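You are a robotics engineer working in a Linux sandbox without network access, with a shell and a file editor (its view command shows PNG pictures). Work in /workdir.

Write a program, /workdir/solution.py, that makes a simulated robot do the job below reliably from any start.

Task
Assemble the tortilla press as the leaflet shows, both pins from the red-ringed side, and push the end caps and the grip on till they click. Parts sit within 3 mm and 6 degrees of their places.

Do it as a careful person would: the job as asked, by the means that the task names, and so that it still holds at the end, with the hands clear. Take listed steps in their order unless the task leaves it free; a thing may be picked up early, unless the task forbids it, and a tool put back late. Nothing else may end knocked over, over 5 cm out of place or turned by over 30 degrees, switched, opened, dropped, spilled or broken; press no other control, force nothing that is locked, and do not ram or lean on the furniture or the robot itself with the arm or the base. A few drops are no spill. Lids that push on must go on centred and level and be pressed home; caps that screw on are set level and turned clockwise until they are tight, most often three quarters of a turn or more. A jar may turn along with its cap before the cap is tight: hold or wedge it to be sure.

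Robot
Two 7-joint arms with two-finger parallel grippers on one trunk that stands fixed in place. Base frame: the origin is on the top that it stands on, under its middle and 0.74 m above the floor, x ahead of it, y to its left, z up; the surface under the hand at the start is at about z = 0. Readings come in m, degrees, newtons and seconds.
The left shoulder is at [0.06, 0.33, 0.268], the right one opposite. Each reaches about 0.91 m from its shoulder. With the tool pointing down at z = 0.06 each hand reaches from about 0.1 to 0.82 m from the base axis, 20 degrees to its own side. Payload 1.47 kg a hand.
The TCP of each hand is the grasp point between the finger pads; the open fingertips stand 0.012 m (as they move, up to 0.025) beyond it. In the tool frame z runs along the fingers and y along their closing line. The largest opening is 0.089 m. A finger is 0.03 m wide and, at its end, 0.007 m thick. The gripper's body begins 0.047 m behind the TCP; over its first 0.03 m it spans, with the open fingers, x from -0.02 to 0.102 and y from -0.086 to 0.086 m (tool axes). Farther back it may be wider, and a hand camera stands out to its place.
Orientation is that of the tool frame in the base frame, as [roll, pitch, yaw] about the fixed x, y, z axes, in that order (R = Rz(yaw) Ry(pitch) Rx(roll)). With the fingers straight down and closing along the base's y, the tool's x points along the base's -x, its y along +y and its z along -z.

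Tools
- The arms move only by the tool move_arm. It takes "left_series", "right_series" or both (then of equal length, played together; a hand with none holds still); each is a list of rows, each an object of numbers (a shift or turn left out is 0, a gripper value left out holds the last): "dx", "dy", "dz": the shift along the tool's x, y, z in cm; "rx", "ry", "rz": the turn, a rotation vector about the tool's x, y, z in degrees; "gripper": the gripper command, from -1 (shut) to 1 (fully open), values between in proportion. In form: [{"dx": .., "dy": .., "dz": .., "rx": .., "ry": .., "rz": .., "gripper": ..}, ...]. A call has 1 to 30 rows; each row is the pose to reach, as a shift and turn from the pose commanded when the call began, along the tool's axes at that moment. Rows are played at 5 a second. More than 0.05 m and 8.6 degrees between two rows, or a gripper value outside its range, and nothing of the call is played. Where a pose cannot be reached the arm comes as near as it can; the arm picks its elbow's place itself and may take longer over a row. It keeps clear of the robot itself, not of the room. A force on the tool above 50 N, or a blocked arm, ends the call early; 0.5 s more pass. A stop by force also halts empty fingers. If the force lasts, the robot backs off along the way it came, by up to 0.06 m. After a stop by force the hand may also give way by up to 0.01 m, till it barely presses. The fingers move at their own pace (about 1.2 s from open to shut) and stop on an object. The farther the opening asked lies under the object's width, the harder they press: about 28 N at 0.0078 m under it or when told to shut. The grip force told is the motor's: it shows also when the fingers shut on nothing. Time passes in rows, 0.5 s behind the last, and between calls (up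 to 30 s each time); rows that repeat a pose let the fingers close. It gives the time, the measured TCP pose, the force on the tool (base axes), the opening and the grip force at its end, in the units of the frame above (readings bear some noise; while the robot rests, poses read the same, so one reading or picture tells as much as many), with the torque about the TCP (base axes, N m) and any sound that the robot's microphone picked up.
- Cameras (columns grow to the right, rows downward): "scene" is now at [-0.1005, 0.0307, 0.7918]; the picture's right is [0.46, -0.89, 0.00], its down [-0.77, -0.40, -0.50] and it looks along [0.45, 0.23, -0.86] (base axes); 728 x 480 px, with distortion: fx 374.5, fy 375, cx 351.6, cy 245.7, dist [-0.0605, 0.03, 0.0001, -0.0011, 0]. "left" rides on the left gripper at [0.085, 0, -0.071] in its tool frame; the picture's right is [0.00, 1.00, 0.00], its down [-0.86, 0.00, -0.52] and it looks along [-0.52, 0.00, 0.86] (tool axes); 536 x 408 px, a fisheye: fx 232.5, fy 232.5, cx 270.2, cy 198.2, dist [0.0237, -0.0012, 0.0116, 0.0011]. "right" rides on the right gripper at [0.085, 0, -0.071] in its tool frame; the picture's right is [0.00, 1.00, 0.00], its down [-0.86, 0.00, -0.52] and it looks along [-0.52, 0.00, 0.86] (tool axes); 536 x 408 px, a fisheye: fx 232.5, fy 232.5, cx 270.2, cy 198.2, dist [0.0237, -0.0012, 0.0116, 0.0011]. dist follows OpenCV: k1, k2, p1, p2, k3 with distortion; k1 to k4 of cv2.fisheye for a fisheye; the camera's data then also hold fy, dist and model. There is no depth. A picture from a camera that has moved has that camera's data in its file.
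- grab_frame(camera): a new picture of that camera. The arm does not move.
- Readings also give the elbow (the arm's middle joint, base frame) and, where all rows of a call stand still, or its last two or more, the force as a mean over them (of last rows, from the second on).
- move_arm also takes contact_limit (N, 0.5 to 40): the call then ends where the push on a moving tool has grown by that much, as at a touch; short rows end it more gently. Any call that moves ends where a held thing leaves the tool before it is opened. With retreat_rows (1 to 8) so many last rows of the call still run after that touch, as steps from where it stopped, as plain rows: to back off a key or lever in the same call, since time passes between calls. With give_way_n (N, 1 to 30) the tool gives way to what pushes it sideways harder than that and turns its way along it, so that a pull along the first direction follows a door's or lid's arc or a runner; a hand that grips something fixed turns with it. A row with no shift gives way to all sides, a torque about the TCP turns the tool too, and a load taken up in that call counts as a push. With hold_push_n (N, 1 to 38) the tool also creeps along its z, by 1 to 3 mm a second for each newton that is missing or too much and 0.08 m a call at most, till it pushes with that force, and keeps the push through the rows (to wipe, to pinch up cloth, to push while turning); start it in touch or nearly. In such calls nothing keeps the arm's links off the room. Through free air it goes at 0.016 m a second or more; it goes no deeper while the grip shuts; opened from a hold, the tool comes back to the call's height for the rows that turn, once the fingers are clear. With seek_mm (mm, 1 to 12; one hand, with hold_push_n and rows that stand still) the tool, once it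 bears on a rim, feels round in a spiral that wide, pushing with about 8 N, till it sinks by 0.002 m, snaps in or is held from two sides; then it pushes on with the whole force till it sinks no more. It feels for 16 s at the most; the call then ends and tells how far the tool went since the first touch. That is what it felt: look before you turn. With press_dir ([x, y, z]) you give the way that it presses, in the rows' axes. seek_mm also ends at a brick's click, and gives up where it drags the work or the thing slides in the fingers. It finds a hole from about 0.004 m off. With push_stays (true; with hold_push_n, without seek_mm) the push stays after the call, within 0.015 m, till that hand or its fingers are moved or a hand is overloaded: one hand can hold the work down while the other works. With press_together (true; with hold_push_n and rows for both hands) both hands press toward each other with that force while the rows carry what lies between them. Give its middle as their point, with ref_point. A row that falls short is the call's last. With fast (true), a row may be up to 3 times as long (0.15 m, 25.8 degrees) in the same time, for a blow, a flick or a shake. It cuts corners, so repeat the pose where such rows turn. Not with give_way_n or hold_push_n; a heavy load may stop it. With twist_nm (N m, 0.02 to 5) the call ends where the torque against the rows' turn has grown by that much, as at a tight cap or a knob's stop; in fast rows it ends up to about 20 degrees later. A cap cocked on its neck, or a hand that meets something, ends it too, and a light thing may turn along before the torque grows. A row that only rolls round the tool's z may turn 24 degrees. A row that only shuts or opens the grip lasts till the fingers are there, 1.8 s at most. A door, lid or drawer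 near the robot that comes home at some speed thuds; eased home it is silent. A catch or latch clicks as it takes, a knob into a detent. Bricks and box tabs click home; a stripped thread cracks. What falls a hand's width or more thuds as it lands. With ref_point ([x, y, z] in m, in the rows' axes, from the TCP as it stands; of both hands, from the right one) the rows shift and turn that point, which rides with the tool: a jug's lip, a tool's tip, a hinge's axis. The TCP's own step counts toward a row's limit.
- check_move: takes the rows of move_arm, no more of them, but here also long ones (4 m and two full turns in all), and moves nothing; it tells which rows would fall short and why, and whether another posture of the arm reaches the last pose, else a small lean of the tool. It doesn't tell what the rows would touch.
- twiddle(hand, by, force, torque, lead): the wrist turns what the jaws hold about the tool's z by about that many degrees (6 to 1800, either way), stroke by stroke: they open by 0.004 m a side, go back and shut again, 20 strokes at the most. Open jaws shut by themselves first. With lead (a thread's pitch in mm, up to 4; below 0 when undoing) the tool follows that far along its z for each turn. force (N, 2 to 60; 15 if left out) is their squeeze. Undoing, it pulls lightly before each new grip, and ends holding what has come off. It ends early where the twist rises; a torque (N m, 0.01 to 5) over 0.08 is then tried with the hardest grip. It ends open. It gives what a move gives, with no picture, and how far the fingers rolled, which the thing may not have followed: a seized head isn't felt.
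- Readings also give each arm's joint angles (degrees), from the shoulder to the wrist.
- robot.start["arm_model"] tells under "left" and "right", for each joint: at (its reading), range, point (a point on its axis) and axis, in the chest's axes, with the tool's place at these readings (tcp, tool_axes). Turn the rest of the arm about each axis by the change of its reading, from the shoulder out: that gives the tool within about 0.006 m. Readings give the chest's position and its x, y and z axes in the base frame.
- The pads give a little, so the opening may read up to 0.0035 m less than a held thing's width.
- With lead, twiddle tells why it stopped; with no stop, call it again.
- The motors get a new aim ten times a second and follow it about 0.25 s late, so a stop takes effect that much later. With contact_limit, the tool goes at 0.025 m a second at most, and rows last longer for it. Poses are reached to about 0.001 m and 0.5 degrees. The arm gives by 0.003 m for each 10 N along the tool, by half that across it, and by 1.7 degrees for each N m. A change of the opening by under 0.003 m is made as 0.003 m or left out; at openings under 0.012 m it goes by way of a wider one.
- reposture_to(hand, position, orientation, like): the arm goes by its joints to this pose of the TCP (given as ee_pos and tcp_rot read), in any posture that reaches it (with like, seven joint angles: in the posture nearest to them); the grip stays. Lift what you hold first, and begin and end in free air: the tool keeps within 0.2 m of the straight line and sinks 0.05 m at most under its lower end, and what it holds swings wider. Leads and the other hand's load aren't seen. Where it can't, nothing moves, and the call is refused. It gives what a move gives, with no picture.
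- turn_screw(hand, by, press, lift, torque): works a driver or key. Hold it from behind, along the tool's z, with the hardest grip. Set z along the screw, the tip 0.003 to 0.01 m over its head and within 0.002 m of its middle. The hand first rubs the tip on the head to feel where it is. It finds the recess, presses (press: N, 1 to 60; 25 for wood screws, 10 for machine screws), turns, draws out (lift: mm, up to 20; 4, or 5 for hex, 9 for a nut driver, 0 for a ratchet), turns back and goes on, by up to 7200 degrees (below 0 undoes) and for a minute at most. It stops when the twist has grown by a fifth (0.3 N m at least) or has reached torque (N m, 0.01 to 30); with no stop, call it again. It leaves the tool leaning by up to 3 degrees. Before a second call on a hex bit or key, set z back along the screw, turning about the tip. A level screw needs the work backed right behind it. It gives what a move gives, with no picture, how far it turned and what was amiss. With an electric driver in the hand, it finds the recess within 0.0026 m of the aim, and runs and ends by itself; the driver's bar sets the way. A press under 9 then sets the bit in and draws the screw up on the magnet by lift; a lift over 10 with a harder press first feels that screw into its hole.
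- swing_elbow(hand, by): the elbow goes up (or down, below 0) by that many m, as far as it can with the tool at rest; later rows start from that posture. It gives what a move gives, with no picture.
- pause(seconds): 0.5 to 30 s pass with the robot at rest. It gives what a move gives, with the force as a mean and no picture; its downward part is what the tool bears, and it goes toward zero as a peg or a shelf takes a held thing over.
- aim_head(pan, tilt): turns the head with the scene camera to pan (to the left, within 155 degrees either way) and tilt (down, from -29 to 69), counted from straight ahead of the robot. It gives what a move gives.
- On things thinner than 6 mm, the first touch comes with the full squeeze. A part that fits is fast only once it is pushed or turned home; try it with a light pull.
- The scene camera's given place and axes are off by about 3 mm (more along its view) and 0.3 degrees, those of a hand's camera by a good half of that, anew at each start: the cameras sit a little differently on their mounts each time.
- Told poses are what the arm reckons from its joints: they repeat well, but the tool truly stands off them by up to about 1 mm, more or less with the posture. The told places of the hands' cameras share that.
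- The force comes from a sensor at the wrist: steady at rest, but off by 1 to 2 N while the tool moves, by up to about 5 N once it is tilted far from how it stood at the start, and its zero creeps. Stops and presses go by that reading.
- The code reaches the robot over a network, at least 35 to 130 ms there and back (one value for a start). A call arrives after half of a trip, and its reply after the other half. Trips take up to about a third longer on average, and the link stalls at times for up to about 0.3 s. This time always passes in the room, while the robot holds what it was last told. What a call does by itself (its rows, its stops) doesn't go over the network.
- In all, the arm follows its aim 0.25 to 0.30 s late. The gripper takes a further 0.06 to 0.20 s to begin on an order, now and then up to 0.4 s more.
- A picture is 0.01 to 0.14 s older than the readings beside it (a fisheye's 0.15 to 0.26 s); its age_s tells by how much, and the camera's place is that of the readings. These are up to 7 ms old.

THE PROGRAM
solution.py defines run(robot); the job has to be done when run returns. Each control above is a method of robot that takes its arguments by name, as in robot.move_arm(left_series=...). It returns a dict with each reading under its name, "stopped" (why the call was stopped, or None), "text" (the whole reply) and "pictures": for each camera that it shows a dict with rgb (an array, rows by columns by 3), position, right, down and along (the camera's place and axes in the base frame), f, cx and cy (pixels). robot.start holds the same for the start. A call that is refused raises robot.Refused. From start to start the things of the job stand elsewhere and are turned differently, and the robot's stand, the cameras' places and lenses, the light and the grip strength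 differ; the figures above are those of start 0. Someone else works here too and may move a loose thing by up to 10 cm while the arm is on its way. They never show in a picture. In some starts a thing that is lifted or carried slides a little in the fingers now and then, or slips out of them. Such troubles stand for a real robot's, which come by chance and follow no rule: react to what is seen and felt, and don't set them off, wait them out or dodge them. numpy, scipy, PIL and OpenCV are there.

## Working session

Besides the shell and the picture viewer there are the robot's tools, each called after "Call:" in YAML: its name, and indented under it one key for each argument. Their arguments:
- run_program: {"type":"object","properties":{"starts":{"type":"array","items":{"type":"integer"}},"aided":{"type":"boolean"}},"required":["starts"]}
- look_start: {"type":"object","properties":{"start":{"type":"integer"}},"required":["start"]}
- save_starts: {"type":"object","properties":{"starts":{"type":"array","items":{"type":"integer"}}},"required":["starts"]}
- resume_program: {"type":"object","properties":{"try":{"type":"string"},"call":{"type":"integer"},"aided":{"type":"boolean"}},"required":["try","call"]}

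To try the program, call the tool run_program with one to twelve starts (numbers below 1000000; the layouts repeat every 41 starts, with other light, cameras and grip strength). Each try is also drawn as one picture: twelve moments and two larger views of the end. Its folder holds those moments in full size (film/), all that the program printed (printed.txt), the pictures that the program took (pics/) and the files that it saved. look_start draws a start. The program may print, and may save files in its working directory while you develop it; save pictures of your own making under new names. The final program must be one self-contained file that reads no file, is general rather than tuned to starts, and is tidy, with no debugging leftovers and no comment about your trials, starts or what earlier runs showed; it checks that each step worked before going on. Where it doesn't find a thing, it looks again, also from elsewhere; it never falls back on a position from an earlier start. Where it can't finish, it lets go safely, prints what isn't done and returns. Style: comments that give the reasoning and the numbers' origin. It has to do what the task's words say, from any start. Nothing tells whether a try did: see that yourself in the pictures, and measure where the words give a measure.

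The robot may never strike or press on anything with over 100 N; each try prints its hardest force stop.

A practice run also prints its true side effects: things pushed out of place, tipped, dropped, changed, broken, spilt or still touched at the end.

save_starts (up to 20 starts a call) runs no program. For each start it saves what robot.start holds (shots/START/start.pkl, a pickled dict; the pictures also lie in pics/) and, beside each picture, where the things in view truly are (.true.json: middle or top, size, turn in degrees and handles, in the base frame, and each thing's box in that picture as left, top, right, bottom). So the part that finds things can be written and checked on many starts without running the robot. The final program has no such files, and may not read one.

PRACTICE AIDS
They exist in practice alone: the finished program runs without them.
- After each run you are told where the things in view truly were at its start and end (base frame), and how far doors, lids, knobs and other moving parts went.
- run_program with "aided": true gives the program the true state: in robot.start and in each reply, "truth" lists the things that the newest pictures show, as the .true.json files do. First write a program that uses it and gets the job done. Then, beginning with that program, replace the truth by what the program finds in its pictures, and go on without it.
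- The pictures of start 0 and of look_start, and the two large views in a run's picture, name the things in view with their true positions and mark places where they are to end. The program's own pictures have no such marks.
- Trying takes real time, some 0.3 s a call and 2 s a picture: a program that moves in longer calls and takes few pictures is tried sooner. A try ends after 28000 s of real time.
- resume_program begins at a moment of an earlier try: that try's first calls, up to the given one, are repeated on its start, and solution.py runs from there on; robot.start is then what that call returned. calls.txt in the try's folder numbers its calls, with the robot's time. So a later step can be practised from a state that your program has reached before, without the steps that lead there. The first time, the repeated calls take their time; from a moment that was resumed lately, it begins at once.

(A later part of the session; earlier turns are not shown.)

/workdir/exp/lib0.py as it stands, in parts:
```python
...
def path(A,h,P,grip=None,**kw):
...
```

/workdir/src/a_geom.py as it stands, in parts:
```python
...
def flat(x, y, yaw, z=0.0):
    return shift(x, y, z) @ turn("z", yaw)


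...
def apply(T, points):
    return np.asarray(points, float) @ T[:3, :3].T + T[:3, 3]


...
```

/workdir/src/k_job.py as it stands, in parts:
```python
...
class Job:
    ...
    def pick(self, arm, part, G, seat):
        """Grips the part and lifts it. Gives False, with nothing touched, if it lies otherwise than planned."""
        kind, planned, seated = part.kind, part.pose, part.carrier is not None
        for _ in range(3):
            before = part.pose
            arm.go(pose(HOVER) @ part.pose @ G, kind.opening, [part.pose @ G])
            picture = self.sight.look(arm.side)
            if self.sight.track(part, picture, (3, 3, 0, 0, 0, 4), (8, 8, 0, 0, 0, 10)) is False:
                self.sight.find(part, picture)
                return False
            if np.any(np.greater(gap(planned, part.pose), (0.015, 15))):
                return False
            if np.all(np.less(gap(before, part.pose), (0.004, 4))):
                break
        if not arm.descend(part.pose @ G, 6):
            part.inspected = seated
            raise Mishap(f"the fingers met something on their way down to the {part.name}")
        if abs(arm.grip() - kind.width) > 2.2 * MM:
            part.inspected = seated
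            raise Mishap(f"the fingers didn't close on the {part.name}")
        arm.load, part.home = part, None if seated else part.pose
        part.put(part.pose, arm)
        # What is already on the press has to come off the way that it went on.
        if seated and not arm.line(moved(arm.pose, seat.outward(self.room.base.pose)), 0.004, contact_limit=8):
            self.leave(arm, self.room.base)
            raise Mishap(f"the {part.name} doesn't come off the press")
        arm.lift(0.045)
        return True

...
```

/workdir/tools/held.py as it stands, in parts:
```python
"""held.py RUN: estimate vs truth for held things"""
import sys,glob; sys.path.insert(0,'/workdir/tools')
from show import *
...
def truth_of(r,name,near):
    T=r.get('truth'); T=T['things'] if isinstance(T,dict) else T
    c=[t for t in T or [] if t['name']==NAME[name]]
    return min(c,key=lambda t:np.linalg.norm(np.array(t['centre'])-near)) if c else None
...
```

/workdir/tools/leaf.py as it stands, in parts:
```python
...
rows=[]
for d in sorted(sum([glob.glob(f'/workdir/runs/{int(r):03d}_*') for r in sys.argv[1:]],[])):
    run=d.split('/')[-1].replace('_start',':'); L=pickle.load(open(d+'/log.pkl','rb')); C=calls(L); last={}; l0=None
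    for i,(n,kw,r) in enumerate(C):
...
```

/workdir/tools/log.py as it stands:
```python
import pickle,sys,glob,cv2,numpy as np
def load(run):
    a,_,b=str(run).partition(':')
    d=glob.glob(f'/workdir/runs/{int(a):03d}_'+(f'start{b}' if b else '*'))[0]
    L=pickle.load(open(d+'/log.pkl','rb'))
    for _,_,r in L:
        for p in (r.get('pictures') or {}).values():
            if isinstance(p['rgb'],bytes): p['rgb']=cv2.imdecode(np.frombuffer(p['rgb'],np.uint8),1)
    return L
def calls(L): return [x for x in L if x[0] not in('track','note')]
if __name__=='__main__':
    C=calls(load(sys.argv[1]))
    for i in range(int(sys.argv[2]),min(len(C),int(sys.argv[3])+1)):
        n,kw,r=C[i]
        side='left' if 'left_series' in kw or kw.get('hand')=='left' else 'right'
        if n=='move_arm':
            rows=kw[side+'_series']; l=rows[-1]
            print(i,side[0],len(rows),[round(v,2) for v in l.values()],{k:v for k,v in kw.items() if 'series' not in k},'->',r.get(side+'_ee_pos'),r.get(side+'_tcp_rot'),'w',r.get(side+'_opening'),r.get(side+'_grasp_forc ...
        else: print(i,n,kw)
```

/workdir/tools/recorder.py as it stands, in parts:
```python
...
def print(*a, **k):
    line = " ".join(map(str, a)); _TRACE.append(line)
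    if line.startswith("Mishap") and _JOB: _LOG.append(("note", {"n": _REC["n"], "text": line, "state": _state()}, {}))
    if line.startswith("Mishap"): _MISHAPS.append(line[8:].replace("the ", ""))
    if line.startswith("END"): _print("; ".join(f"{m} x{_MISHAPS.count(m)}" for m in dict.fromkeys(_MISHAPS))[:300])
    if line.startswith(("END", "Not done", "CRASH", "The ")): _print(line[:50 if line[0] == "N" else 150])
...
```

```bash
cd /workdir && export OMP_NUM_THREADS=1 OPENBLAS_NUM_THREADS=1; cat > tools/grips.py <<'EOF'
import sys; sys.path.insert(0,'/workdir/tools')
from held import *
for d in sorted(sum([glob.glob(f'/workdir/runs/{int(r):03d}_*') for r in sys.argv[1:]],[])):
    run=d.split('/')[-1].replace('_start',':'); L=pickle.load(open(d+'/log.pkl','rb')); C=calls(L); T=[x[1] for x in L if x[0]=='track']
    for a,t in enumerate(T):
        if t['name']=='lever' and T[a-2]['name']=='grip' and T[a-2]['held'] and C[t['n']+2][1].get('contact_limit')==10:
            g=T[a-2]; r=C[t['n']][2]; B=T[a-1]['after']; tg=truth_of(r,'grip',g['after'][:3,3]); tl=truth_of(r,'lever',t['after'][:3,3])
            if not tg or not tl: continue
            def end(x,ref,by):
                ax=flat(0,0,x['yaw'])[:3,0]; ax=ax*np.sign(ax@ref); return np.array(x['centre'])+by*ax
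            tip=end(tl,-B[:3,1],0.121); mouth=end(tg,B[:3,1],0.0375)
            print(run,t['n'],'lever %.2f err'%max(t['scores']),np.round((tip-apply(t['after'],(0,-0.234,0)))@B[:3,:3]*1000,1),tl['tilt'],'grip err',np.round((mouth-g['after'][:3,3])@B[:3,:3]*1000,1),tg['tilt'],'est z %.1f %.1f'%(apply(t['after'],(0,-0.234,0))[2]*1000,g['after'][2,3]*1000),'STOP' if C[t['n']+2][2]['stopped'] else '',C[t['n']+2][2].get('heard') or '')
EOF
python3 tools/grips.py 18 19 20; python3 tools/show.py 20:26 grip 110 246 255 274r
```

```text
018:1 431 lever 0.46 err [-120.4  120.6    0.3] 90 grip err [ 37.9 -36.6   0.2] 89 est z 61.7 61.8  
018:2 184 lever 0.55 err [120.3 120.3  -2.1] 90 grip err [-38.1 -37.3   0.1] 87 est z 64.1 63.9  
018:6 224 lever 0.51 err [-121.2  119.9   -2. ] 90 grip err [ 37.9 -36.9   0.8] 88 est z 64.0 64.2  
018:7 275 lever 0.68 err [-121.4  118.4   -1.2] 90 grip err [ 38.4 -36.9   0.9] 88 est z 63.2 62.1  
018:8 278 lever 0.70 err [120.2 119.4  -2.4] 90 grip err [ 37.  -37.4  -0.2] 88 est z 64.4 64.2  
018:9 253 lever 0.51 err [-124.4  120.9   -1. ] 90 grip err [ 37.9 -35.6  -0.1] 90 est z 63.0 63.1  
019:12 235 lever 0.58 err [120.6 120.   -1.4] 90 grip err [-37.7 -36.5  -0.4] 89 est z 63.4 63.4  
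019:13 247 lever 0.69 err [120.1 120.5  -1. ] 90 grip err [-38.6 -36.5  -0.8] 85 est z 63.0 61.8  
019:14 218 lever 0.62 err [-120.2  121.1   -1.2] 90 grip err [ 38.  -36.5  -0.4] 89 est z 63.2 62.4  
019:15 200 lever 0.32 err [1.201e+02 1.200e+02 1.000e-01] 90 grip err [-37.5 -37.2   0.3] 89 est z 61.9 61.7  
019:3 232 lever 0.66 err [120.3 120.   -0.7] 90 grip err [ 37.5 -36.6  -0.1] 89 est z 62.7 62.1  
020:18 341 lever 0.50 err [1.206e+02 1.208e+02 1.000e-01] 90 grip err [ 38.6 -36.5  -0.7] 87 est z 61.9 61.7  
020:19 290 lever 0.46 err [-122.3  119.1    1. ] 90 grip err [ 37.4 -37.7  -1.3] 87 est z 61.0 61.3  
020:23 309 lever 0.45 err [-121.6  120.1    0.3] 90 grip err [ 38.8 -37.5  -0.9] 89 est z 61.7 61.9  
020:24 281 lever 0.60 err [120.9 121.6  -0.2] 90 grip err [-37.1 -36.7   0.3] 89 est z 62.2 61.7  
020:26 255 lever 0.48 err [-122.4  120.4   -0. ] 90 grip err [ 37.7 -37.4  -2.5] 86 est z 62.0 61.5 STOP 
020:26 274 lever 0.49 err [-123.3  120.7    0.2] 90 grip err [ 37.7 -36.9  -1.9] 86 est z 61.8 61.9 STOP 
020:26 310 lever 0.42 err [-124.   119.9    0.4] 90 grip err [ 38.1 -37.   -1.6] 90 est z 61.6 62.6  
020:28 246 lever 0.71 err [-121.2  119.9   -1.3] 90 grip err [ 38.  -35.4   0.5] 89 est z 63.3 63.5  
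```

View /tmp/show.png

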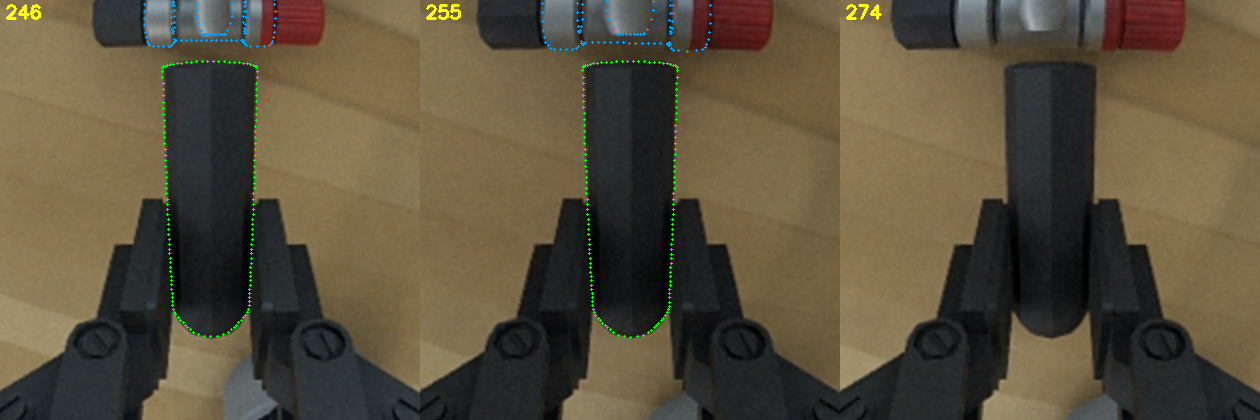

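```bash
cd /workdir && wc -l src/* && ls tools runs | head -100 && cat src/c_parts.py
```

```text
  110 src/a_geom.py
  116 src/b_solids.py
   53 src/c_parts.py
  194 src/d_camera.py
  111 src/e_search.py
  115 src/f_body.py
  176 src/g_room.py
  211 src/h_arm.py
  203 src/i_plan.py
  281 src/j_sight.py
  350 src/k_job.py
 1920 total
runs:
002_start1
005_start16
006_start22
007_start22
008_start22
009_start22
010_start22
011_start22
012_start22
013_start22
014_start22
015_start22
016_start0
016_start10
016_start22
017_start0
017_start1
017_start2
017_start3
017_start4
017_start5
017_start6
017_start7
018_start1
018_start2
018_start3
018_start4
018_start6
018_start7
018_start8
018_start9
019_start11
019_start12
019_start13
019_start14
019_start15
019_start17
019_start3
019_start4
020_start18
020_start19
020_start20
020_start21
020_start23
020_start24
020_start25
020_start26
020_start27
020_start28

tools:
build.py
cam.py
caps.py
dev.py
errs.py
grips.py
held.py
joints.py
layouts.py
leaf.py
log.py
meas.py
mont.py
moves.py
offline.py
plotlay.py
recorder.py
refit.py
rep.py
replay.py
show.py
t3.py
truth.py
why.py


# ----------------------------------------------------------------------------
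# The parts (mm, measured by fitting these shapes to close pictures)
# The press's frame: origin on the table under the dish's middle, x to the red rings,
# y to the tall ears. Pins, caps and the grip have their x along their axis.
# ----------------------------------------------------------------------------

HINGE = (0, -115, 38)       # middle of the plate's hinge
PIVOT = (0, 115, 61)        # middle of the lever's hinge


def mouths(centre, faces, radius):
    return [e for x, side in faces for e in mark(ring("x", centre, x, radius, 16), (side, 0, 0), True)]


def base_shape():
    solids = [lathe("z", (0, 0, 0), [(15.5, 88), (25.5, 88)], "metal", 72),
              box((-22, 22), (-124.8, 124.8), (11.5, 22), "metal")]
    arc = np.radians(np.linspace(12, 348, 60))
    marks = mark(np.c_[80.2 * np.cos(arc), 80.2 * np.sin(arc), np.full(60, 25.5)], (0, 0, 1))
    for centre, inner in ((HINGE, 13), (PIVOT, 7)):
        _, y, z = centre
        solids += [lathe("x", centre, [(-22, 9.7), (-21, 10.7), (-inner - 1, 10.7), (-inner, 9.7)], "metal"),
                   lathe("x", centre, [(inner, 9.7), (inner + 1, 10.7), (19, 10.7)], "metal"),
                   lathe("x", centre, [(19, 10.6), (21.7, 10.6), (22.7, 9.6)], "red")]
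        solids += [box((s * inner, s * 22), (y - 9.7, y + 9.7), (22, z - 4.6), "metal") for s in (1, -1)]
        marks += mouths(centre, ((22.7, 1), (-22, -1), (inner, -1), (-inner, 1)), 6)
    return Shape(solids, marks, 2.0)


BASE = base_shape()
LINER = Shape([lathe("z", (0, 0, 0), [(0, 79.6), (3, 79.6)], "white", 72),
               box((70, 93), (-13, 13), (0, 3), "white"),
               box((92.3, 112.1), (-12.8, 12.8), (0, 20.5), "white")], (), 2.0)
PLATE = Shape([lathe("z", (0, 0, 0), [(0, 83.8), (4, 83.8)], "metal", 72),
               box((-7, 7), (-44.4, 59.3), (4, 25), "metal"),
               box((-11.3, 11.3), (-109, -70.2), (2.5, 14.6), "metal"),
               lathe("x", (0, -114.6, 11.5), [(-11.3, 8.6), (-10.3, 9.6), (10.3, 9.6), (11.3, 8.6)], "metal")],
              (), 2.0)
# The bar's end at the eye is the one crisp edge across the lever, so it counts three times.
LEVER = Shape([box((-5.7, 5.7), (-173.8, -5.3), (-7.5, 7.5), "metal"),
               lathe("x", (0, 0, 0), [(-5.7, 7.4), (-4.9, 8.2), (4.9, 8.2), (5.7, 7.4)], "bright"),
               lathe("y", (0, 0, 0), [(-234, 3.5), (-229.5, 5.5), (-173.8, 5.5)], "metal")],
              mouths((0, 0, 0), ((5.7, 1), (-5.7, -1)), 5) + 2 * mark([(-5, -5.3, 7.5), (5, -5.3, 7.5)], UP), 2.0)
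PIN = Shape([lathe("x", (0, 0, 0), [(0, 10), (16, 10), (17, 9)], "red"),
             lathe("x", (0, 0, 0), [(-60, 1.2), (-54, 3.7), (0, 3.7)], "bright")], (), 1.5)
CAP = Shape([lathe("x", (0, 0, 0), [(-18, 8.2), (-16, 10.2), (0, 10.2)], "black", 24, False)], (), 1.0)
GRIP = Shape([lathe("x", (0, 0, 0), [(-74.8, 7.3), (-68.5, 11.2), (0, 11.2)], "black", 24, False)], (), 1.5)

# The leaflet leans back on a stand; its origin is under its middle, with y pointing away from its face.
LEAFLET = Shape([Solid([[(x, -96.5, 0), (x, 96.5, 0), (x, 40, 265), (x, 36, 265)] for x in (-210, 210)], "white")],
                (), 6.0)
```

```bash
cd /workdir && cat src/k_job.py
```

```text
# ----------------------------------------------------------------------------
# The job
# ----------------------------------------------------------------------------

class Job:
    def __init__(self, robot):
        self.link, self.room = Link(robot), Room()
        self.arms = {side: Arm(self.link, self.room, side) for side in SHOULDER}
        for side, arm in self.arms.items():
            arm.other = self.arms[OTHER[side]]
        self.sight, self.planner = Sight(self.link, self.room, self.arms), Planner(self.room)

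    def pick(self, arm, part, G, seat):
        """Grips the part and lifts it. Gives False, with nothing touched, if it lies otherwise than planned."""
        kind, planned, seated = part.kind, part.pose, part.carrier is not None
        for _ in range(3):
            before = part.pose
            arm.go(pose(HOVER) @ part.pose @ G, kind.opening, [part.pose @ G])
            picture = self.sight.look(arm.side)
            if self.sight.track(part, picture, (3, 3, 0, 0, 0, 4), (8, 8, 0, 0, 0, 10)) is False:
                self.sight.find(part, picture)
                return False
            if np.any(np.greater(gap(planned, part.pose), (0.015, 15))):
                return False
            if np.all(np.less(gap(before, part.pose), (0.004, 4))):
                break
        if not arm.descend(part.pose @ G, 6):
            part.inspected = seated
            raise Mishap(f"the fingers met something on their way down to the {part.name}")
        if abs(arm.grip() - kind.width) > 2.2 * MM:
            part.inspected = seated
            raise Mishap(f"the fingers didn't close on the {part.name}")
        arm.load, part.home = part, None if seated else part.pose
        part.put(part.pose, arm)
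        # What is already on the press has to come off the way that it went on.
        if seated and not arm.line(moved(arm.pose, seat.outward(self.room.base.pose)), 0.004, contact_limit=8):
            self.leave(arm, self.room.base)
            raise Mishap(f"the {part.name} doesn't come off the press")
        arm.lift(0.045)
        return True

    def leave(self, arm, carrier=None):
        part = arm.load
        arm.release(part.kind.opening)
        part.put(part.pose, carrier)
        arm.lift(0.045)

    def lay(self, arm, place):
        """Lays what the hand holds on the table."""
        part = arm.load
        arm.go(pose(HOVER) @ place @ inv(part.offset))
        part.inspected = self.sight.track_load(arm, self.sight.look(arm.side))
        self.lower(arm, place)
        self.leave(arm)
        part.put(place)

    def lower(self, arm, place):
        """Lowers the load till its weight is off the hand and it presses with some 3 N, for which
        the arm gives by up to 4 mm. Tells how far above its place it stopped. A mere brush
        may stop it too, so it goes on once more."""
        goal = place @ inv(arm.load.offset)
        near, below = pose(0.006 * UP) @ goal, pose(-0.004 * UP) @ goal
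        for _ in range(2):
            arm.follow(steps(arm.pose, near, 0.005) + steps(near, below, 0.002),
                       contact_limit=7 if arm.load.kind is PLATES else 4)
            height = arm.load.pose[2, 3] - place[2, 3]
            if height < 0.003:
                break
        return height

    def fetch(self, part, seat):
        """Gets the part into a hand that can bring it to its seat."""
        if isinstance(part.carrier, Arm):
            return part.carrier
        for _ in range(6):
            if not part.inspected:
                self.sight.inspect(part)
            ways, holds = self.planner.direct(part, seat), self.planner.holds(part)
            if not ways or ways[0][0] > 2:
                aside = self.planner.lay_aside(part, seat, holds[:8]) if holds else None
                if aside and (not ways or aside[0] + (3 if part.kind is PINS else 1) < ways[0][0]):
                    _, side, G, place = aside
                    if self.pick(self.arms[side], part, G, seat):
                        self.lay(self.arms[side], place)
                    continue
            if not ways:
                part.inspected = part.carrier is not None
                raise Mishap(f"no hand can take the {part.name} to its place")
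            _, side, G = ways[0]
            if self.pick(self.arms[side], part, G, seat):
                return self.arms[side]
        raise Mishap(f"the {part.name} couldn't be taken up")

    def measure_base(self, picture):
        if self.sight.track_base(picture) is False:
            self.sight.find(self.room.base, picture)
            raise Mishap("the base wasn't where it had been")

    def present(self, arm, seat):
        way = seat.way(self.room.base.pose) @ inv(arm.load.offset)
        arm.go(way[0], then=way[1:])
        self.align(arm, seat)

    def align(self, arm, seat):
        """Brings the load to the stand-off before its seat. Load and press are measured in the same
        picture, so that the errors of the arm and the camera's place cancel."""
        part, lever = arm.load, self.room.parts[2]
        for _ in range(4):
            picture = self.sight.look(arm.side)
            if not self.sight.track_load(arm, picture):
                raise Mishap(f"the {part.name} doesn't sit in the fingers as it should")
            self.measure_base(picture)
            press = self.room.base.pose
            if part.kind is GRIPS:
                # The lever has play on its pin, so the grip is lined up with the lever itself.
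                self.sight.track(lever, picture, (0.5, 0.5, 0.3, 0.2, 0, 0.7), (1, 1, 0.3, 0.5, 0, 3))
                press = lever.pose @ inv(LEVER_SEAT.pose)
            goal = seat.way(press)[1] @ inv(part.offset)
            distance, angle = gap(arm.pose, goal)
            if not arm.descend(goal, 5):
                raise Mishap(f"the {part.name} met something before its place")
            if distance < 0.003 and angle < 2:
                break

    def let_go(self, arm, seat):
        """Leaves the load on the press and looks from above whether it stays in its seat."""
        part, base = arm.load, self.room.base
        self.leave(arm, base)
        part.put(base.pose @ seat.pose, base)
        picture = self.sight.look(arm.side)
        self.measure_base(picture)
        if not self.sight.track(part, picture, (1.5, 1.5, 0.5, 0, 0, 1), (6, 6, 1, 0, 0, 5)):
            self.sight.find(part, picture)
            raise Mishap(f"the {part.name} didn't stay on the press")
        if not seat.holds(part):
            raise Mishap(f"the {part.name} isn't quite in its place")

    def lay_in(self, part, seat):
        """Liner, plate and lever are lowered into their seats. If a lug or an eye lands on an ear,
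        it is tried 2 mm (1 degree about the dish's middle) to either side."""
        base, aim = self.room.base, seat
        if not base.inspected:
            self.sight.inspect(base)
        arm = self.fetch(part, seat)
        self.present(arm, seat)
        for turned in (1, -1, None):
            arm.way_out = arm.pose
            if self.lower(arm, base.pose @ aim.pose) < 0.003:
                return self.let_go(arm, seat)
            arm.draw_back()
            if turned:
                aim = seat.at(turn("z", turned) @ seat.pose)
                self.align(arm, aim)
        raise Mishap(f"the {part.name} stopped above its seat")

    def slide(self, arm, seat, force, beyond):
        """Pushes the load along its axis to its seat. Tells by how much it stopped short."""
        place = self.room.base.pose @ seat.pose
        inward = -unit(seat.outward(self.room.base.pose))
        if arm.way_out is None:
            arm.way_out = arm.pose
        arm.line(moved(place, beyond * inward) @ inv(arm.load.offset), 0.004, contact_limit=force)
        return (place - arm.measured @ arm.load.offset)[:3, 3] @ inward

    def insert_pin(self, pin, k):
        """A pin slides in loosely; 5 N is less than moves the press. The camera looks down on its tip and
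        tells its height least well, so a tip that meets the ear is tried higher and lower."""
        hinged, seat = self.room.parts[1 + k], PIN_SEATS[k]
        if pin.carrier is not self.room.base and not SEATS[1 + k].holds(hinged):
            self.recover(lay_down=True)
            self.lay_in(hinged, SEATS[1 + k])
        arm, aim, blocked = self.fetch(pin, seat), seat, 0
        self.present(arm, seat)
        for tipped in (2.5, -2.5, 5, 8, None):
            short = self.slide(arm, aim, 5, 0.001)
            if short < 0.003:
                return self.let_go(arm, seat)
            arm.draw_back()
            # 35 to 55 mm short, the tip is through the ear, and it is the hinged part that is in its way.
            blocked += 0.035 < short < 0.055
            if blocked == 2:
                self.recover(lay_down=True)
                self.lay_in(hinged, SEATS[1 + k])
                break
            if tipped:
                aim = seat.at(seat.pose @ turn("y", tipped))
                self.align(arm, aim)
        raise Mishap("the pin didn't go through")

    def track_pin(self, pin, k, picture):
        """In its ears, a pin can only have slid along them."""
        guesses = (self.room.base.pose @ PIN_SEATS[k].pose @ shift(out * MM) for out in range(0, 25, 5))
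        return self.sight.track(pin, picture, (2, 0.5, 0.3, 0, 0, 0.5), (6, 0.5, 0.3, 0, 0, 2), guesses=guesses)

    def put_cap(self, pin, cap, k):
        """The cap goes on up to its catch and then takes the loose pin along for the last 2 mm. If the pin
        has gone farther, the cap isn't on and would fall off; it is then tried lower and higher."""
        seat = CAP_SEATS[k]
        for raised in (0, -0.8, 0.8):
            if not PIN_SEATS[k].holds(pin):
                self.recover(lay_down=True)
                self.insert_pin(pin, k)
            arm, aim = self.fetch(cap, seat), seat.at(shift(z=raised * MM) @ seat.pose)
            self.present(arm, aim)
            short = self.slide(arm, aim, 5, 0)
            seen = self.track_pin(pin, k, self.sight.look(arm.side))
            if seen and short + (pin.offset - PIN_SEATS[k].pose)[0, 3] < 0.006:
                return self.let_go(arm, seat)
            arm.draw_back()
            self.track_pin(pin, k, self.sight.look(arm.side))
        raise Mishap("the cap didn't go onto the pin")

    def click_cap(self, pin, cap, tools):
        """The cap's catch takes more force than would push the press away, so one hand squeezes
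        the pin's head and the cap together."""
        base = self.room.base
        cost, side, G = min(((cost + 0.5 * gap(arm.pose, base.pose @ G)[0], side, G) for side, arm in self.arms.items()
                             for cost, G in zip(self.planner.working(side, tools, OPEN), tools)), key=lambda way: way[0])
        if not np.isfinite(cost):
            raise Mishap("no hand reaches the pin and its cap")
        arm = self.arms[side]
        arm.go(pose(0.7 * HOVER) @ base.pose @ G, OPEN, [base.pose @ G])
        picture = self.sight.look(side)
        self.measure_base(picture)
        for part in (pin, cap):
            self.sight.track(part, picture, (1.5, 0.5, 0.3, 0, 0, 0.5), (6, 0.5, 0.3, 0, 0, 2))
        head, end = pin.offset[0, 3] + PIN.high[0], cap.offset[0, 3] + CAP.low[0]
        if not arm.descend(base.pose @ shift((head + end) / 2) @ G, 4):
            raise Mishap("the jaws didn't go over the pin and its cap")
        self.link.heard = ""
        length = arm.grip()
        # The pair may have play between the ears; it is left with the pin's head against its ear.
        arm.line(base.pose @ shift(-0.001) @ G, 0.002)
        arm.release(OPEN)
        arm.lift(0.05)
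        # Clicked together they measure 81.3 mm in the jaws, loose 2 mm more.
        if "snap" not in self.link.heard and not 0.0795 < length < 0.0822:
            raise Mishap("the cap didn't click")

    def push_grip(self, grip):
        """The grip clicks at 16 N and the press slides at 9 N, so the other hand holds it by an ear."""
        base, seat = self.room.base, GRIP_SEAT
        arm = self.fetch(grip, seat)
        holder = arm.other
        costs = self.planner.holding(arm.side, base.pose @ seat.pose @ inv(grip.offset))[0]
        if not np.isfinite(costs.min()):
            raise Mishap("the other hand can't hold the press")
        G = HOLDS[costs.argmin()]
        self.present(arm, seat)
        holder.go(pose(HOVER) @ base.pose @ G, HOLD_OPENING)
        self.measure_base(self.sight.look(holder.side))
        if not holder.descend(base.pose @ G, 6):
            raise Mishap("the fingers met something on their way down to the ear")
        holder.grip()
        self.align(arm, seat)
        if self.slide(arm, seat, 10, -0.006) > 0.012:
            raise Mishap("the grip didn't go onto the lever")
        # Both arms give by some 0.5 mm for each newton, so the hand aims well beyond the seat.
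        self.link.heard = ""
        for beyond in (0.012, 0.016, 0.020, 0.025):
            self.slide(arm, seat, 28, beyond)
            if "snap" in self.link.heard or arm.push > 27:
                break
        arm.ease()
        if "snap" not in self.link.heard:
            raise Mishap("the grip didn't click")
        arm.release(grip.kind.opening)
        grip.put(base.pose @ seat.pose, base)
        holder.release(HOLD_OPENING)
        holder.lift(0.06)
        arm.lift(0.06)

    def make_reachable(self):
        """Draws the press to where the arms get at both its hinges and at the lever's end."""
        for part in self.room.parts:
            if not part.inspected:
                self.sight.inspect(part)
        for _ in range(3):
            way = self.planner.work_place()
            if way is None:
                return
            side, G, places = way
            arm, base = self.arms[side], self.room.base
            arm.go(pose(1.5 * HOVER) @ base.pose @ G, TOW_OPENING, np.array(places[::3]) @ G)
            self.measure_base(self.sight.look(side))
            goal = base.pose @ G
            if not arm.descend(goal, 6):
                raise Mishap("the fingers met something on their way down to the base")
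            arm.grip()
            arm.follow([goal @ inv(G) @ inv(places[0]) @ T @ G for T in places[1:] + places[-1:]])
            place = arm.measured @ inv(G)
            base.put(flat(*place[:2, 3], yaw_of(place)))
            arm.release(TOW_OPENING)
            arm.lift(0.075)
            picture = self.sight.view(apply(base.pose, BASE.hull), UP, 0.14) or self.sight.look(side)
            if not self.sight.track_base(picture):
                self.sight.find(base, picture)
            self.sight.track(self.room.parts[1], picture, (1.5, 1.5, 0, 0, 0, 1), (6, 6, 0, 0, 0, 3))

    def recover(self, lay_down):
        """Gets both hands out of the work. A load stays in its hand, unless it is to be gripped anew."""
        for arm in sorted(self.arms.values(), key=lambda arm: arm.load is None):
            if arm.load is None and (arm.gripping or arm.opening < 0.02):
                arm.release(max(arm.opening + 14 * MM, 0.035))
            elif arm.load and not arm.draw_back():
                self.leave(arm, self.room.base)
            if arm.pose[2, 3] < 0.11:
                arm.lift(0.12 - arm.pose[2, 3])
        for arm in self.arms.values():
            if arm.load and lay_down:
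                self.lay(arm, self.planner.resting_place(arm.side, arm.load))

    def attempt(self, step, *arguments):
        for count in range(8):
            try:
                self.sight.watch_leaflet()
                if count:
                    self.recover(lay_down=count % 2 == 0)
                return step(*arguments)
            except Mishap as mishap:
                print("Mishap:", mishap)
                trouble = mishap
        raise trouble

    def assemble(self):
        liner, plate, lever, grip, *small = self.room.parts
        tasks = [("find the parts", self.sight.survey), ("lay in the liner", self.lay_in, liner, LINER_SEAT),
                 ("lay on the plate", self.lay_in, plate, PLATE_SEAT), ("place the press", self.make_reachable)]
        for k, hinge in enumerate(("plate", "lever")):
            pin, cap = small[k], small[2 + k]
            tasks += [("lay in the lever", self.lay_in, lever, LEVER_SEAT)] * k
            tasks += [(f"pin the {hinge}", self.insert_pin, pin, k),
                      (f"cap the {hinge}'s pin", self.put_cap, pin, cap, k),
                      (f"click the {hinge}'s cap", self.click_cap, pin, cap, SQUEEZES[k])]
        tasks += [("push on the grip", self.push_grip, grip)]
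        for k, (_, *step) in enumerate(tasks):
            try:
                self.attempt(*step)
            except Mishap:
                print("Not done:", ", ".join(task[0] for task in tasks[k:]))
                with contextlib.suppress(Mishap):
                    self.attempt(self.recover, True)
                return
        print("Done: the press is assembled.")


def run(robot):
    Job(robot).assemble()
```

```bash
cd /workdir && cat src/g_room.py src/h_arm.py
```

```text
# ----------------------------------------------------------------------------
# The things, how they are gripped, and the room that they leave for the arms
# ----------------------------------------------------------------------------

class Mishap(Exception):
    """A step went wrong in a way that another attempt may put right."""


def grasps(point, yaws, leans, depth, width):
    """Tool poses in a part's frame (mm), with the camera towards each of the yaws.

    The 30 mm wide pads reach `depth` below the point and, at the height of the part's flank,
    15 mm ahead of it, however they lean. That keeps them off the table and off the ears."""
    result = []
    for yaw, lean in itertools.product(yaws, leans):
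        leaning, angle, rise = upright((0, 0, 0), 0, lean), np.radians(abs(lean)), depth + 4.5
        corner = apply(leaning, (np.copysign(15, lean), 0, fingertip(width * MM) / MM))
        ahead = rise * np.tan(angle) if lean >= 0 else min(rise / np.tan(angle), 30 * np.cos(angle))
        tcp = np.array([15 - ahead, 0, -depth]) - corner
        result.append(pose(np.array(point) * MM) @ turn("z", yaw) @ pose(tcp * MM) @ leaning)
    return result


class Kind:
    """A sort of part. `stances` are the ways it lies, first that on the bare table; `level` is the height
    of its outline and `width` what the jaws read on it. With the `fitting` grasps the camera sees the end
    that has to go in; the `other` ones only serve to lay it somewhere handier."""

    def __init__(self, name, shape, colour=NOT_WOOD, stances=(np.eye(4),), level=0, width=0, fitting=(), other=()):
        self.name, self.shape, self.colour, self.stances = name, shape, colour, stances
        self.level, self.width = level * MM, width * MM
        self.fitting, self.grasps = list(fitting), list(fitting) + list(other)
        self.opening = self.width + 14 * MM
        # The middle of what shows in its colour, about which it is turned in a search.
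        shown = np.vstack([s.corners for s in shape.solids if colour != RED or s.tone == "red"])
        self.middle = (shown.min(0) + shown.max(0)) / 2 * (1, 1, 0)
        self.size = np.ptp(shown, axis=0)[:2].min()

    def lying(self, x, y, yaw, stance=0):
        T = self.stances[stance]
        return flat(x, y, yaw) @ moved(T, -apply(T, self.middle) * (1, 1, 0))

    def turned(self, T, degrees):
        """T turned round on the spot."""
        spot = pose(apply(T, self.middle))
        return spot @ turn("z", degrees) @ inv(spot) @ T


FORWARD, LEANS = (0, 12, 24, 35), (0, 12, -12, 24, -24, 35, -35)
BASES = Kind("base", BASE, level=24)
LINERS = Kind("liner", LINER, NOT_WOOD, [shift()], 3, 26, grasps((102, 0, 13), [180], LEANS, 8, 26),
              grasps((102, 0, 13), [0], LEANS, 8, 26))
# The plate weighs 5 N, so it is gripped over its centre of mass, 8 mm towards the lug.
PLATES = Kind("plate", PLATE, NOT_WOOD, [shift()], 4, 15.9, grasps((0, -8, 15), [-90, 90], LEANS, 8, 16))
LEVERS = Kind("lever", LEVER, NOT_WOOD, [shift(z=0.008)], 10, 12,
              grasps((0, -80, 0), [90], (0, 12, -12, 24, 35), 5, 12),
              [G for y in (-80, -130) for G in grasps((0, y, 0), [90, -90], FORWARD, 5, 12)])
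# A pin lies level on its rest; on the table its tip sinks.
PINS = Kind("pin", PIN, RED, [shift(z=0.01) @ turn("y", -6.6), shift(z=0.0195)], 16, 19.3,
            grasps((17.5, 0, 0), [180], LEANS, 13, 20) + grasps((17.5, 0, 0), [180], FORWARD, 7.5, 20),
            grasps((9, 0, 0), [0], FORWARD, 7.5, 20))
# A cap has eight sides and lies on one of its edges, with its mouth a little raised.
CAPS = Kind("cap", CAP, BLACK, [shift(z=0.0106) @ turn("y", -3)], 10, 20.2,
            grasps((-17.5, 0, 0), [0], FORWARD, 6.5, 21), grasps((-9, 0, 0), [0, 90, 180, -90], FORWARD, 7, 21))
GRIPS = Kind("grip", GRIP, BLACK, [shift(z=0.011)], 11, 22, grasps((-50, 0, 0), [0], (0, 12, -12, 24), 8, 21),
             grasps((-37, 0, 0), [0, 180], FORWARD, 8, 21))
LEAFLETS = Kind("leaflet", LEAFLET)
# The wooden rest under the pins, from the middle between their heads.
RESTS = Kind("pin rest", Shape([box((-53, -3), (-50, 50), (0, 22), "wood")], (), 10))


class Thing:
    """Something on the table, or riding on a carrier: a hand, or the base."""

    def __init__(self, kind, T=None):
        self.kind, self.name, self.shape = kind, kind.name, kind.shape
        self.carrier, self.offset = None, T
        self.inspected, self.home = False, None

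    @property
    def pose(self):
        return self.offset if self.carrier is None else self.carrier.pose @ self.offset

    @property
    def middle(self):
        return apply(self.pose, self.kind.middle)

    def put(self, T, carrier=None):
        self.carrier, self.offset = carrier, T if carrier is None else inv(carrier.pose) @ T


def ramp(value, enough):
    """0 where there is enough, rising to 1 where there is nothing."""
    return np.clip(1 - value / enough, 0, None) ** 2


class Room:
    BESIDE = 0.22       # what stands beside the table (a stove) may be this high

    def __init__(self):
        self.table, self.missed = None, {side: [] for side in SHOULDER}
        self.leaflet, self.rest, self.base = Thing(LEAFLETS), Thing(RESTS), Thing(BASES)
        self.parts = [Thing(kind) for kind in (LINERS, PLATES, LEVERS, GRIPS, PINS, PINS, CAPS, CAPS)]

    @property
    def things(self):
        return [t for t in [self.leaflet, self.rest, self.base] + self.parts if t.offset is not None]

    @property
    def press(self):
        return [self.base] + [part for part in self.parts if part.carrier is self.base]

    @property
    def standing(self):
        return [t for t in self.things if t.carrier in (None, self.base)]

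    @contextlib.contextmanager
    def supposing(self):
        """Things that are moved in thought within this go back afterwards."""
        states = [(thing, thing.carrier, thing.offset) for thing in self.things]
        try:
            yield
        finally:
            for thing, carrier, offset in states:
                thing.carrier, thing.offset = carrier, offset

    def distance(self, points, but=()):
        """How far points on the table are from its edge, the robot's feet and the things on it."""
        fixed = [(COLUMN, shift(*shoulder[:2])) for shoulder in SHOULDER.values()] + [(POLE, np.eye(4))]
        fixed += [(t.shape, t.pose) for t in self.standing if t not in but]
        return np.min([self.table.inside(points)] + [s.distance(apply(inv(T), points), 0.06) for s, T in fixed], 0)

    def clearance(self, posture, touching=(), load=None):
        """Per pose, the narrowest gap round the arm. Fingers may come close to the table and to the
        `touching` things."""
        middles, radii = posture.balls()
        if load is not None:
            hull = apply(load.offset, load.shape.hull) @ posture.poses[:, :3, :3].transpose(0, 2, 1)
            middles = np.concatenate([hull + posture.poses[:, None, :3, 3], middles], 1)
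            radii = np.r_[np.zeros(hull.shape[1]), radii]
        tips = len(radii) - ARM_BALLS + FINGER_BALLS
        hand = len(radii) - ARM_BALLS + HAND_BALLS
        gaps = middles[..., 2] - radii
        gaps[:, :tips][gaps[:, :tips] > 1.5 * MM] = np.inf
        beside = np.maximum(self.table.inside(middles[:, :hand]), middles[:, :hand, 2] - self.BESIDE)
        gaps[:, :hand] = np.minimum(gaps[:, :hand], beside - radii[:hand])
        gaps = np.minimum(gaps, self.table.from_wall(middles) - radii)
        # The robot keeps an arm 130 mm from the middle of the other's shoulder.
        for shoulder in SHOULDER.values():
            if shoulder is not posture.shoulder:
                gaps = np.minimum(gaps, np.linalg.norm(middles - shoulder, axis=-1) - radii - 0.127)
        solids = [(COLUMN, shift(*s[:2]), slice(hand if s is posture.shoulder else None)) for s in SHOULDER.values()]
        solids += [(POLE, np.eye(4), slice(None))]
        solids += [(t.shape, t.pose, slice(tips if t in touching else 0, None)) for t in self.standing]
        for shape, T, balls in solids:
            away = shape.distance(apply(inv(T), middles[:, balls]), radii[balls] + 0.03) - radii[balls]
            gaps[:, balls] = np.minimum(gaps[:, balls], away)
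        return gaps.min(1)

    def strain(self, side, poses, opening, touching=()):
        """Per pose, how awkward it is: 0 if easy, about 1 at some limit, infinite beyond it."""
        shape, poses = np.shape(poses)[:-2], np.reshape(poses, (-1, 4, 4))
        posture = Posture(side, poses, opening)
        slack, cost = posture.slack(), np.full(len(poses), np.inf)
        able = slack > 0
        if able.any():
            free = self.clearance(Posture(side, poses[able], opening), touching) - 3 * MM
            cost[able] = np.where(free > 0, ramp(free, 0.014), np.inf)
        # Where the arm has failed to get once, it is sent again only for want of another way.
        for T in self.missed[side]:
            cost += 4 * ((np.linalg.norm(poses[:, :3, 3] - T[:3, 3], axis=1) < 0.03)
                         & (np.sum(poses[:, :3, :3] * T[:3, :3], (1, 2)) > 1 + 2 * np.cos(np.radians(10))))
        # The last joint ends at 175 degrees; beyond it the elbow has to swing out.
        return (cost + ramp(slack, 0.03) + ramp(180 - np.abs(posture.roll), 25)).reshape(shape)


# ----------------------------------------------------------------------------
# Moving the arms
# ----------------------------------------------------------------------------

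class Link:
    """The robot's calls and its latest readings."""

    def __init__(self, robot):
        self.robot, self.readings, self.heard = robot, dict(robot.start), ""

    def call(self, name, **arguments):
        try:
            reply = getattr(self.robot, name)(**arguments)
        except self.robot.Refused as refusal:
            raise Mishap(f"{name} was refused: {refusal}") from None
        self.readings.update(reply)
        self.heard += reply.get("heard") or ""
        return reply


class Arm:
    """One arm. Rows count from the commanded pose, which is carried along in `pose`: readings are
    noisier than the arm's moves, so they only take over where a move didn't end as asked."""

    def __init__(self, link, room, side):
        self.link, self.room, self.side = link, room, side
        self.other = self.load = self.way_out = None
        self.gripping = False
        self.pose = self.measured

    def reading(self, name):
        return self.link.readings[f"{self.side}_{name}"]

    @property
    def measured(self):
        return pose(self.reading("ee_pos"), Rotation.from_euler("xyz", self.reading("tcp_rot"), True).as_matrix())

    @property
    def opening(self):
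        return self.reading("opening")

    @property
    def push(self):
        return float(np.linalg.norm(self.reading("wrist_force")))

    @property
    def posture(self):
        return Posture(self.side, self.pose, self.opening, self.reading("elbow"))

    def rows(self, poses, opening=None):
        rows = []
        for D in inv(self.pose) @ np.array(poses):
            values = np.r_[100 * D[:3, 3], np.degrees(rotvec(D))].tolist()
            rows.append(dict(zip(("dx", "dy", "dz", "rx", "ry", "rz"), values)))
            if opening is not None:
                rows[-1]["gripper"] = float(np.clip(2 * opening / OPEN - 1, -1, 1))
        return {f"{self.side}_series": rows}

    def follow(self, poses, opening=None, **options):
        """Plays the poses and tells whether the tool got to the last one."""
        for k in range(0, len(poses), 30):
            batch = poses[k:k + 30]
            reply = self.link.call("move_arm", **self.rows(batch, opening), **options)
            # Under load the arm gives by up to 0.6 mm and 0.1 degrees for each newton.
            distance, angle = gap(self.measured, batch[-1])
            arrived = not reply["stopped"] and distance < 0.006 + 0.6 * MM * self.push and angle < 3 + 0.1 * self.push
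            self.pose = batch[-1] if arrived else self.measured
            if self.load and self.opening < self.load.kind.width - 5 * MM:
                part, self.load, self.gripping = self.load, None, False
                part.put(part.kind.lying(*part.middle[:2], yaw_of(part.pose)))
                part.inspected = False
                raise Mishap(f"the {part.name} slipped out of the fingers")
            if not arrived:
                if not reply["stopped"]:
                    self.room.missed[self.side].append(poses[-1])
                return False
        return True

    def line(self, goal, step=0.02, **options):
        """Straight to the goal. Its repeat lets the arm, which lags, come to rest before a picture."""
        return self.follow(steps(self.pose, goal, step) + [goal], **options)

    def descend(self, goal, force):
        """Level to above the goal, then down to it, unless something is in the way."""
        above = moved(goal, max(self.pose[2, 3] - goal[2, 3] - 0.005, 0) * UP)
        poses = steps(self.pose, above, 0.005) + steps(above, goal, 0.005) + [goal]
        return self.follow(poses, contact_limit=force) or gap(self.pose, goal)[0] < 0.0025

    def lift(self, height):
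        return self.line(moved(self.pose, height * UP))

    def draw_back(self):
        """Back to where a slide began. Tells whether the load came along freely."""
        start, self.way_out = self.way_out, None
        return start is None or self.line(start, 0.004, contact_limit=10)

    def ease(self):
        """Gives way to what the hand pushes against, so that the arm doesn't spring when it lets go."""
        for _ in range(3):
            if self.push > 3:
                self.line(moved(self.pose, 0.5 * MM * np.array(self.reading("wrist_force"))), 0.004)

    def grip(self):
        self.follow([self.pose], 0)
        self.follow([self.pose])
        self.gripping = True
        return self.opening

    def release(self, opening):
        if self.load:
            self.load.put(self.load.pose)
        self.load, self.gripping, self.way_out = None, False, None
        self.follow([self.pose], opening)

    def polar(self, T, roll):
        """Radius, bearing and height from the arm's foot, and twist, lean and tilt. Moving evenly in these
        goes round the foot and winds the last joint the way that it can."""
        tilt, lean, yaw = Rotation.from_matrix((T @ turn("x", 180))[:3, :3]).as_euler("xyz", True)
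        out = T[:2, 3] - SHOULDER[self.side][:2]
        return np.array([np.hypot(*out), heading(out), T[2, 3], roll + wrap(yaw - heading(out) - roll), lean, tilt])

    def unpolar(self, radius, bearing, z, twist, lean=0, tilt=0):
        return flat(*SHOULDER[self.side][:2], bearing, z) @ upright((radius, 0, 0), twist, lean) @ turn("x", tilt)

    def route(self, goal, opening, avoid):
        """The shortest of some ways to the goal, at several heights and radii, that keeps its distance."""
        a = self.polar(self.pose, self.reading("joint angles")[6] * (1 if self.side == "left" else -1))
        b = self.polar(goal, Posture(self.side, goal).roll[0])
        if abs(a[3] + wrap(b[3] - a[3])) < 188:
            b[3] = a[3] + wrap(b[3] - a[3])
        best, poses = np.inf, None
        for rise, radius in itertools.product((None, 0, 0.04, 0.09, 0.15, 0.22), (None, 0.32, 0.45)):
            ups = [a.copy(), b.copy()]
            for up in ups:
                up[2] = up[2] if rise is None else max(a[2], b[2]) + rise
                if radius:
                    up[0], up[4] = radius, up[4] if self.load else 0
            way = [self.pose]
            for p, q in zip([a] + ups, ups + [b]):
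                d = q - p
                length = np.linalg.norm((d[0], np.radians(d[1]) * max(p[0], q[0]), d[2]))
                count = int(np.ceil(max(length / 0.035, np.linalg.norm((d[1] + d[3], d[4], d[5])) / 7.5)))
                way += [self.unpolar(*(p + d * (k + 1) / count)) for k in range(count)]
            if len(way) < best:
                cost = len(way) + self.risk(way, opening, avoid)
                if cost < best:
                    best, poses = cost, way[1:] + [goal]
        if poses is None:
            self.room.missed[self.side].append(goal)
            raise Mishap(f"the {self.side} arm has no free way")
        return poses

    def risk(self, way, opening, avoid):
        """A way should keep 25 mm off everything and 10 mm inside the reach, except near its ends."""
        posture = Posture(self.side, way, opening)
        free = self.room.clearance(posture, load=self.load)
        if avoid:
            free = np.minimum(free, apart(posture.balls(), self.other.posture.balls())[:, 0] - 0.02)
        risk, grown = 0, 0.01 * np.arange(len(way))
        for margin, wanted in ((free, 0.025), (posture.slack(), 0.01)):
            eased = np.minimum(margin[0] + grown, margin[-1] + grown[::-1])
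            if (margin < np.minimum(eased - 0.012, 0.002)).any():
                return np.inf
            risk += 3000 * np.max(np.minimum(eased, wanted) - margin)
        return risk

    def go(self, goal, opening=None, then=()):
        """Through free air to the goal. The other arm steps aside, also for the poses to come."""
        with contextlib.suppress(Mishap):
            self.unwind()
        width = self.opening if opening is None else max(opening, self.opening)
        poses = self.route(goal, width, self.other.gripping)
        swept = Posture(self.side, poses[::2] + [goal] + list(then), width).balls()
        if not self.other.gripping and apart(swept, self.other.posture.balls()).min() < 0.05:
            self.other.retire(swept, (0.26, 0.36), (0.16, 0.28))
        self.travel(poses, opening)

    def travel(self, poses, opening=None):
        if not self.follow(poses, opening):
            raise Mishap(f"the {self.side} hand didn't get where it should")
        # Turning the hand swings the elbow out, where the planning doesn't expect it.
        natural = Posture(self.side, self.pose)
        sunk = natural.elbow[0, 2] - self.reading("elbow")[2]
        if sunk > 0.04 and abs(natural.roll[0]) < 160:
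            self.link.call("swing_elbow", hand=self.side, by=float(sunk))

    def retire(self, swept, radii, heights):
        """Goes to a free place nearby, at one of the radii and heights, away from what the other arm sweeps."""
        twist = np.clip(self.posture.roll[0], -90, 90)
        places = np.array([self.unpolar(radius, bearing, z, twist)
                           for radius in radii for bearing in range(-135, 136, 15) for z in heights])
        free = apart(Posture(self.side, places, self.opening).balls(), swept).min(1)
        cost = (self.room.strain(self.side, places, self.opening) + 10 * ramp(free, 0.1)
                + np.linalg.norm(places[:, :3, 3] - self.pose[:3, 3], axis=1))
        for k in np.argsort(cost)[:min(12, np.isfinite(cost).sum())]:
            with contextlib.suppress(Mishap):
                return self.travel(self.route(places[k], self.opening, True))
        raise Mishap(f"the {self.side} arm can't make way")

    def unwind(self):
        """While the upper arm stands upright, joints 1 and 3 may turn against each other, and end up half
        a turn off, near their ends. There (389 mm out, 160 mm up) they can be turned back with the hand still."""
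        if abs(self.reading("joint angles")[2]) > 100 and not self.gripping:
            self.retire(self.other.posture.balls(), [0.389], [0.16])
            self.link.call("swing_elbow", hand=self.side, by=0.2)
            first, _, third, *others = self.reading("joint angles")
            self.link.call("reposture_to", hand=self.side, position=self.reading("ee_pos"),
                           orientation=self.reading("tcp_rot"), like=[wrap(first + third), 0, 0, *others])
            self.pose = self.measured
```

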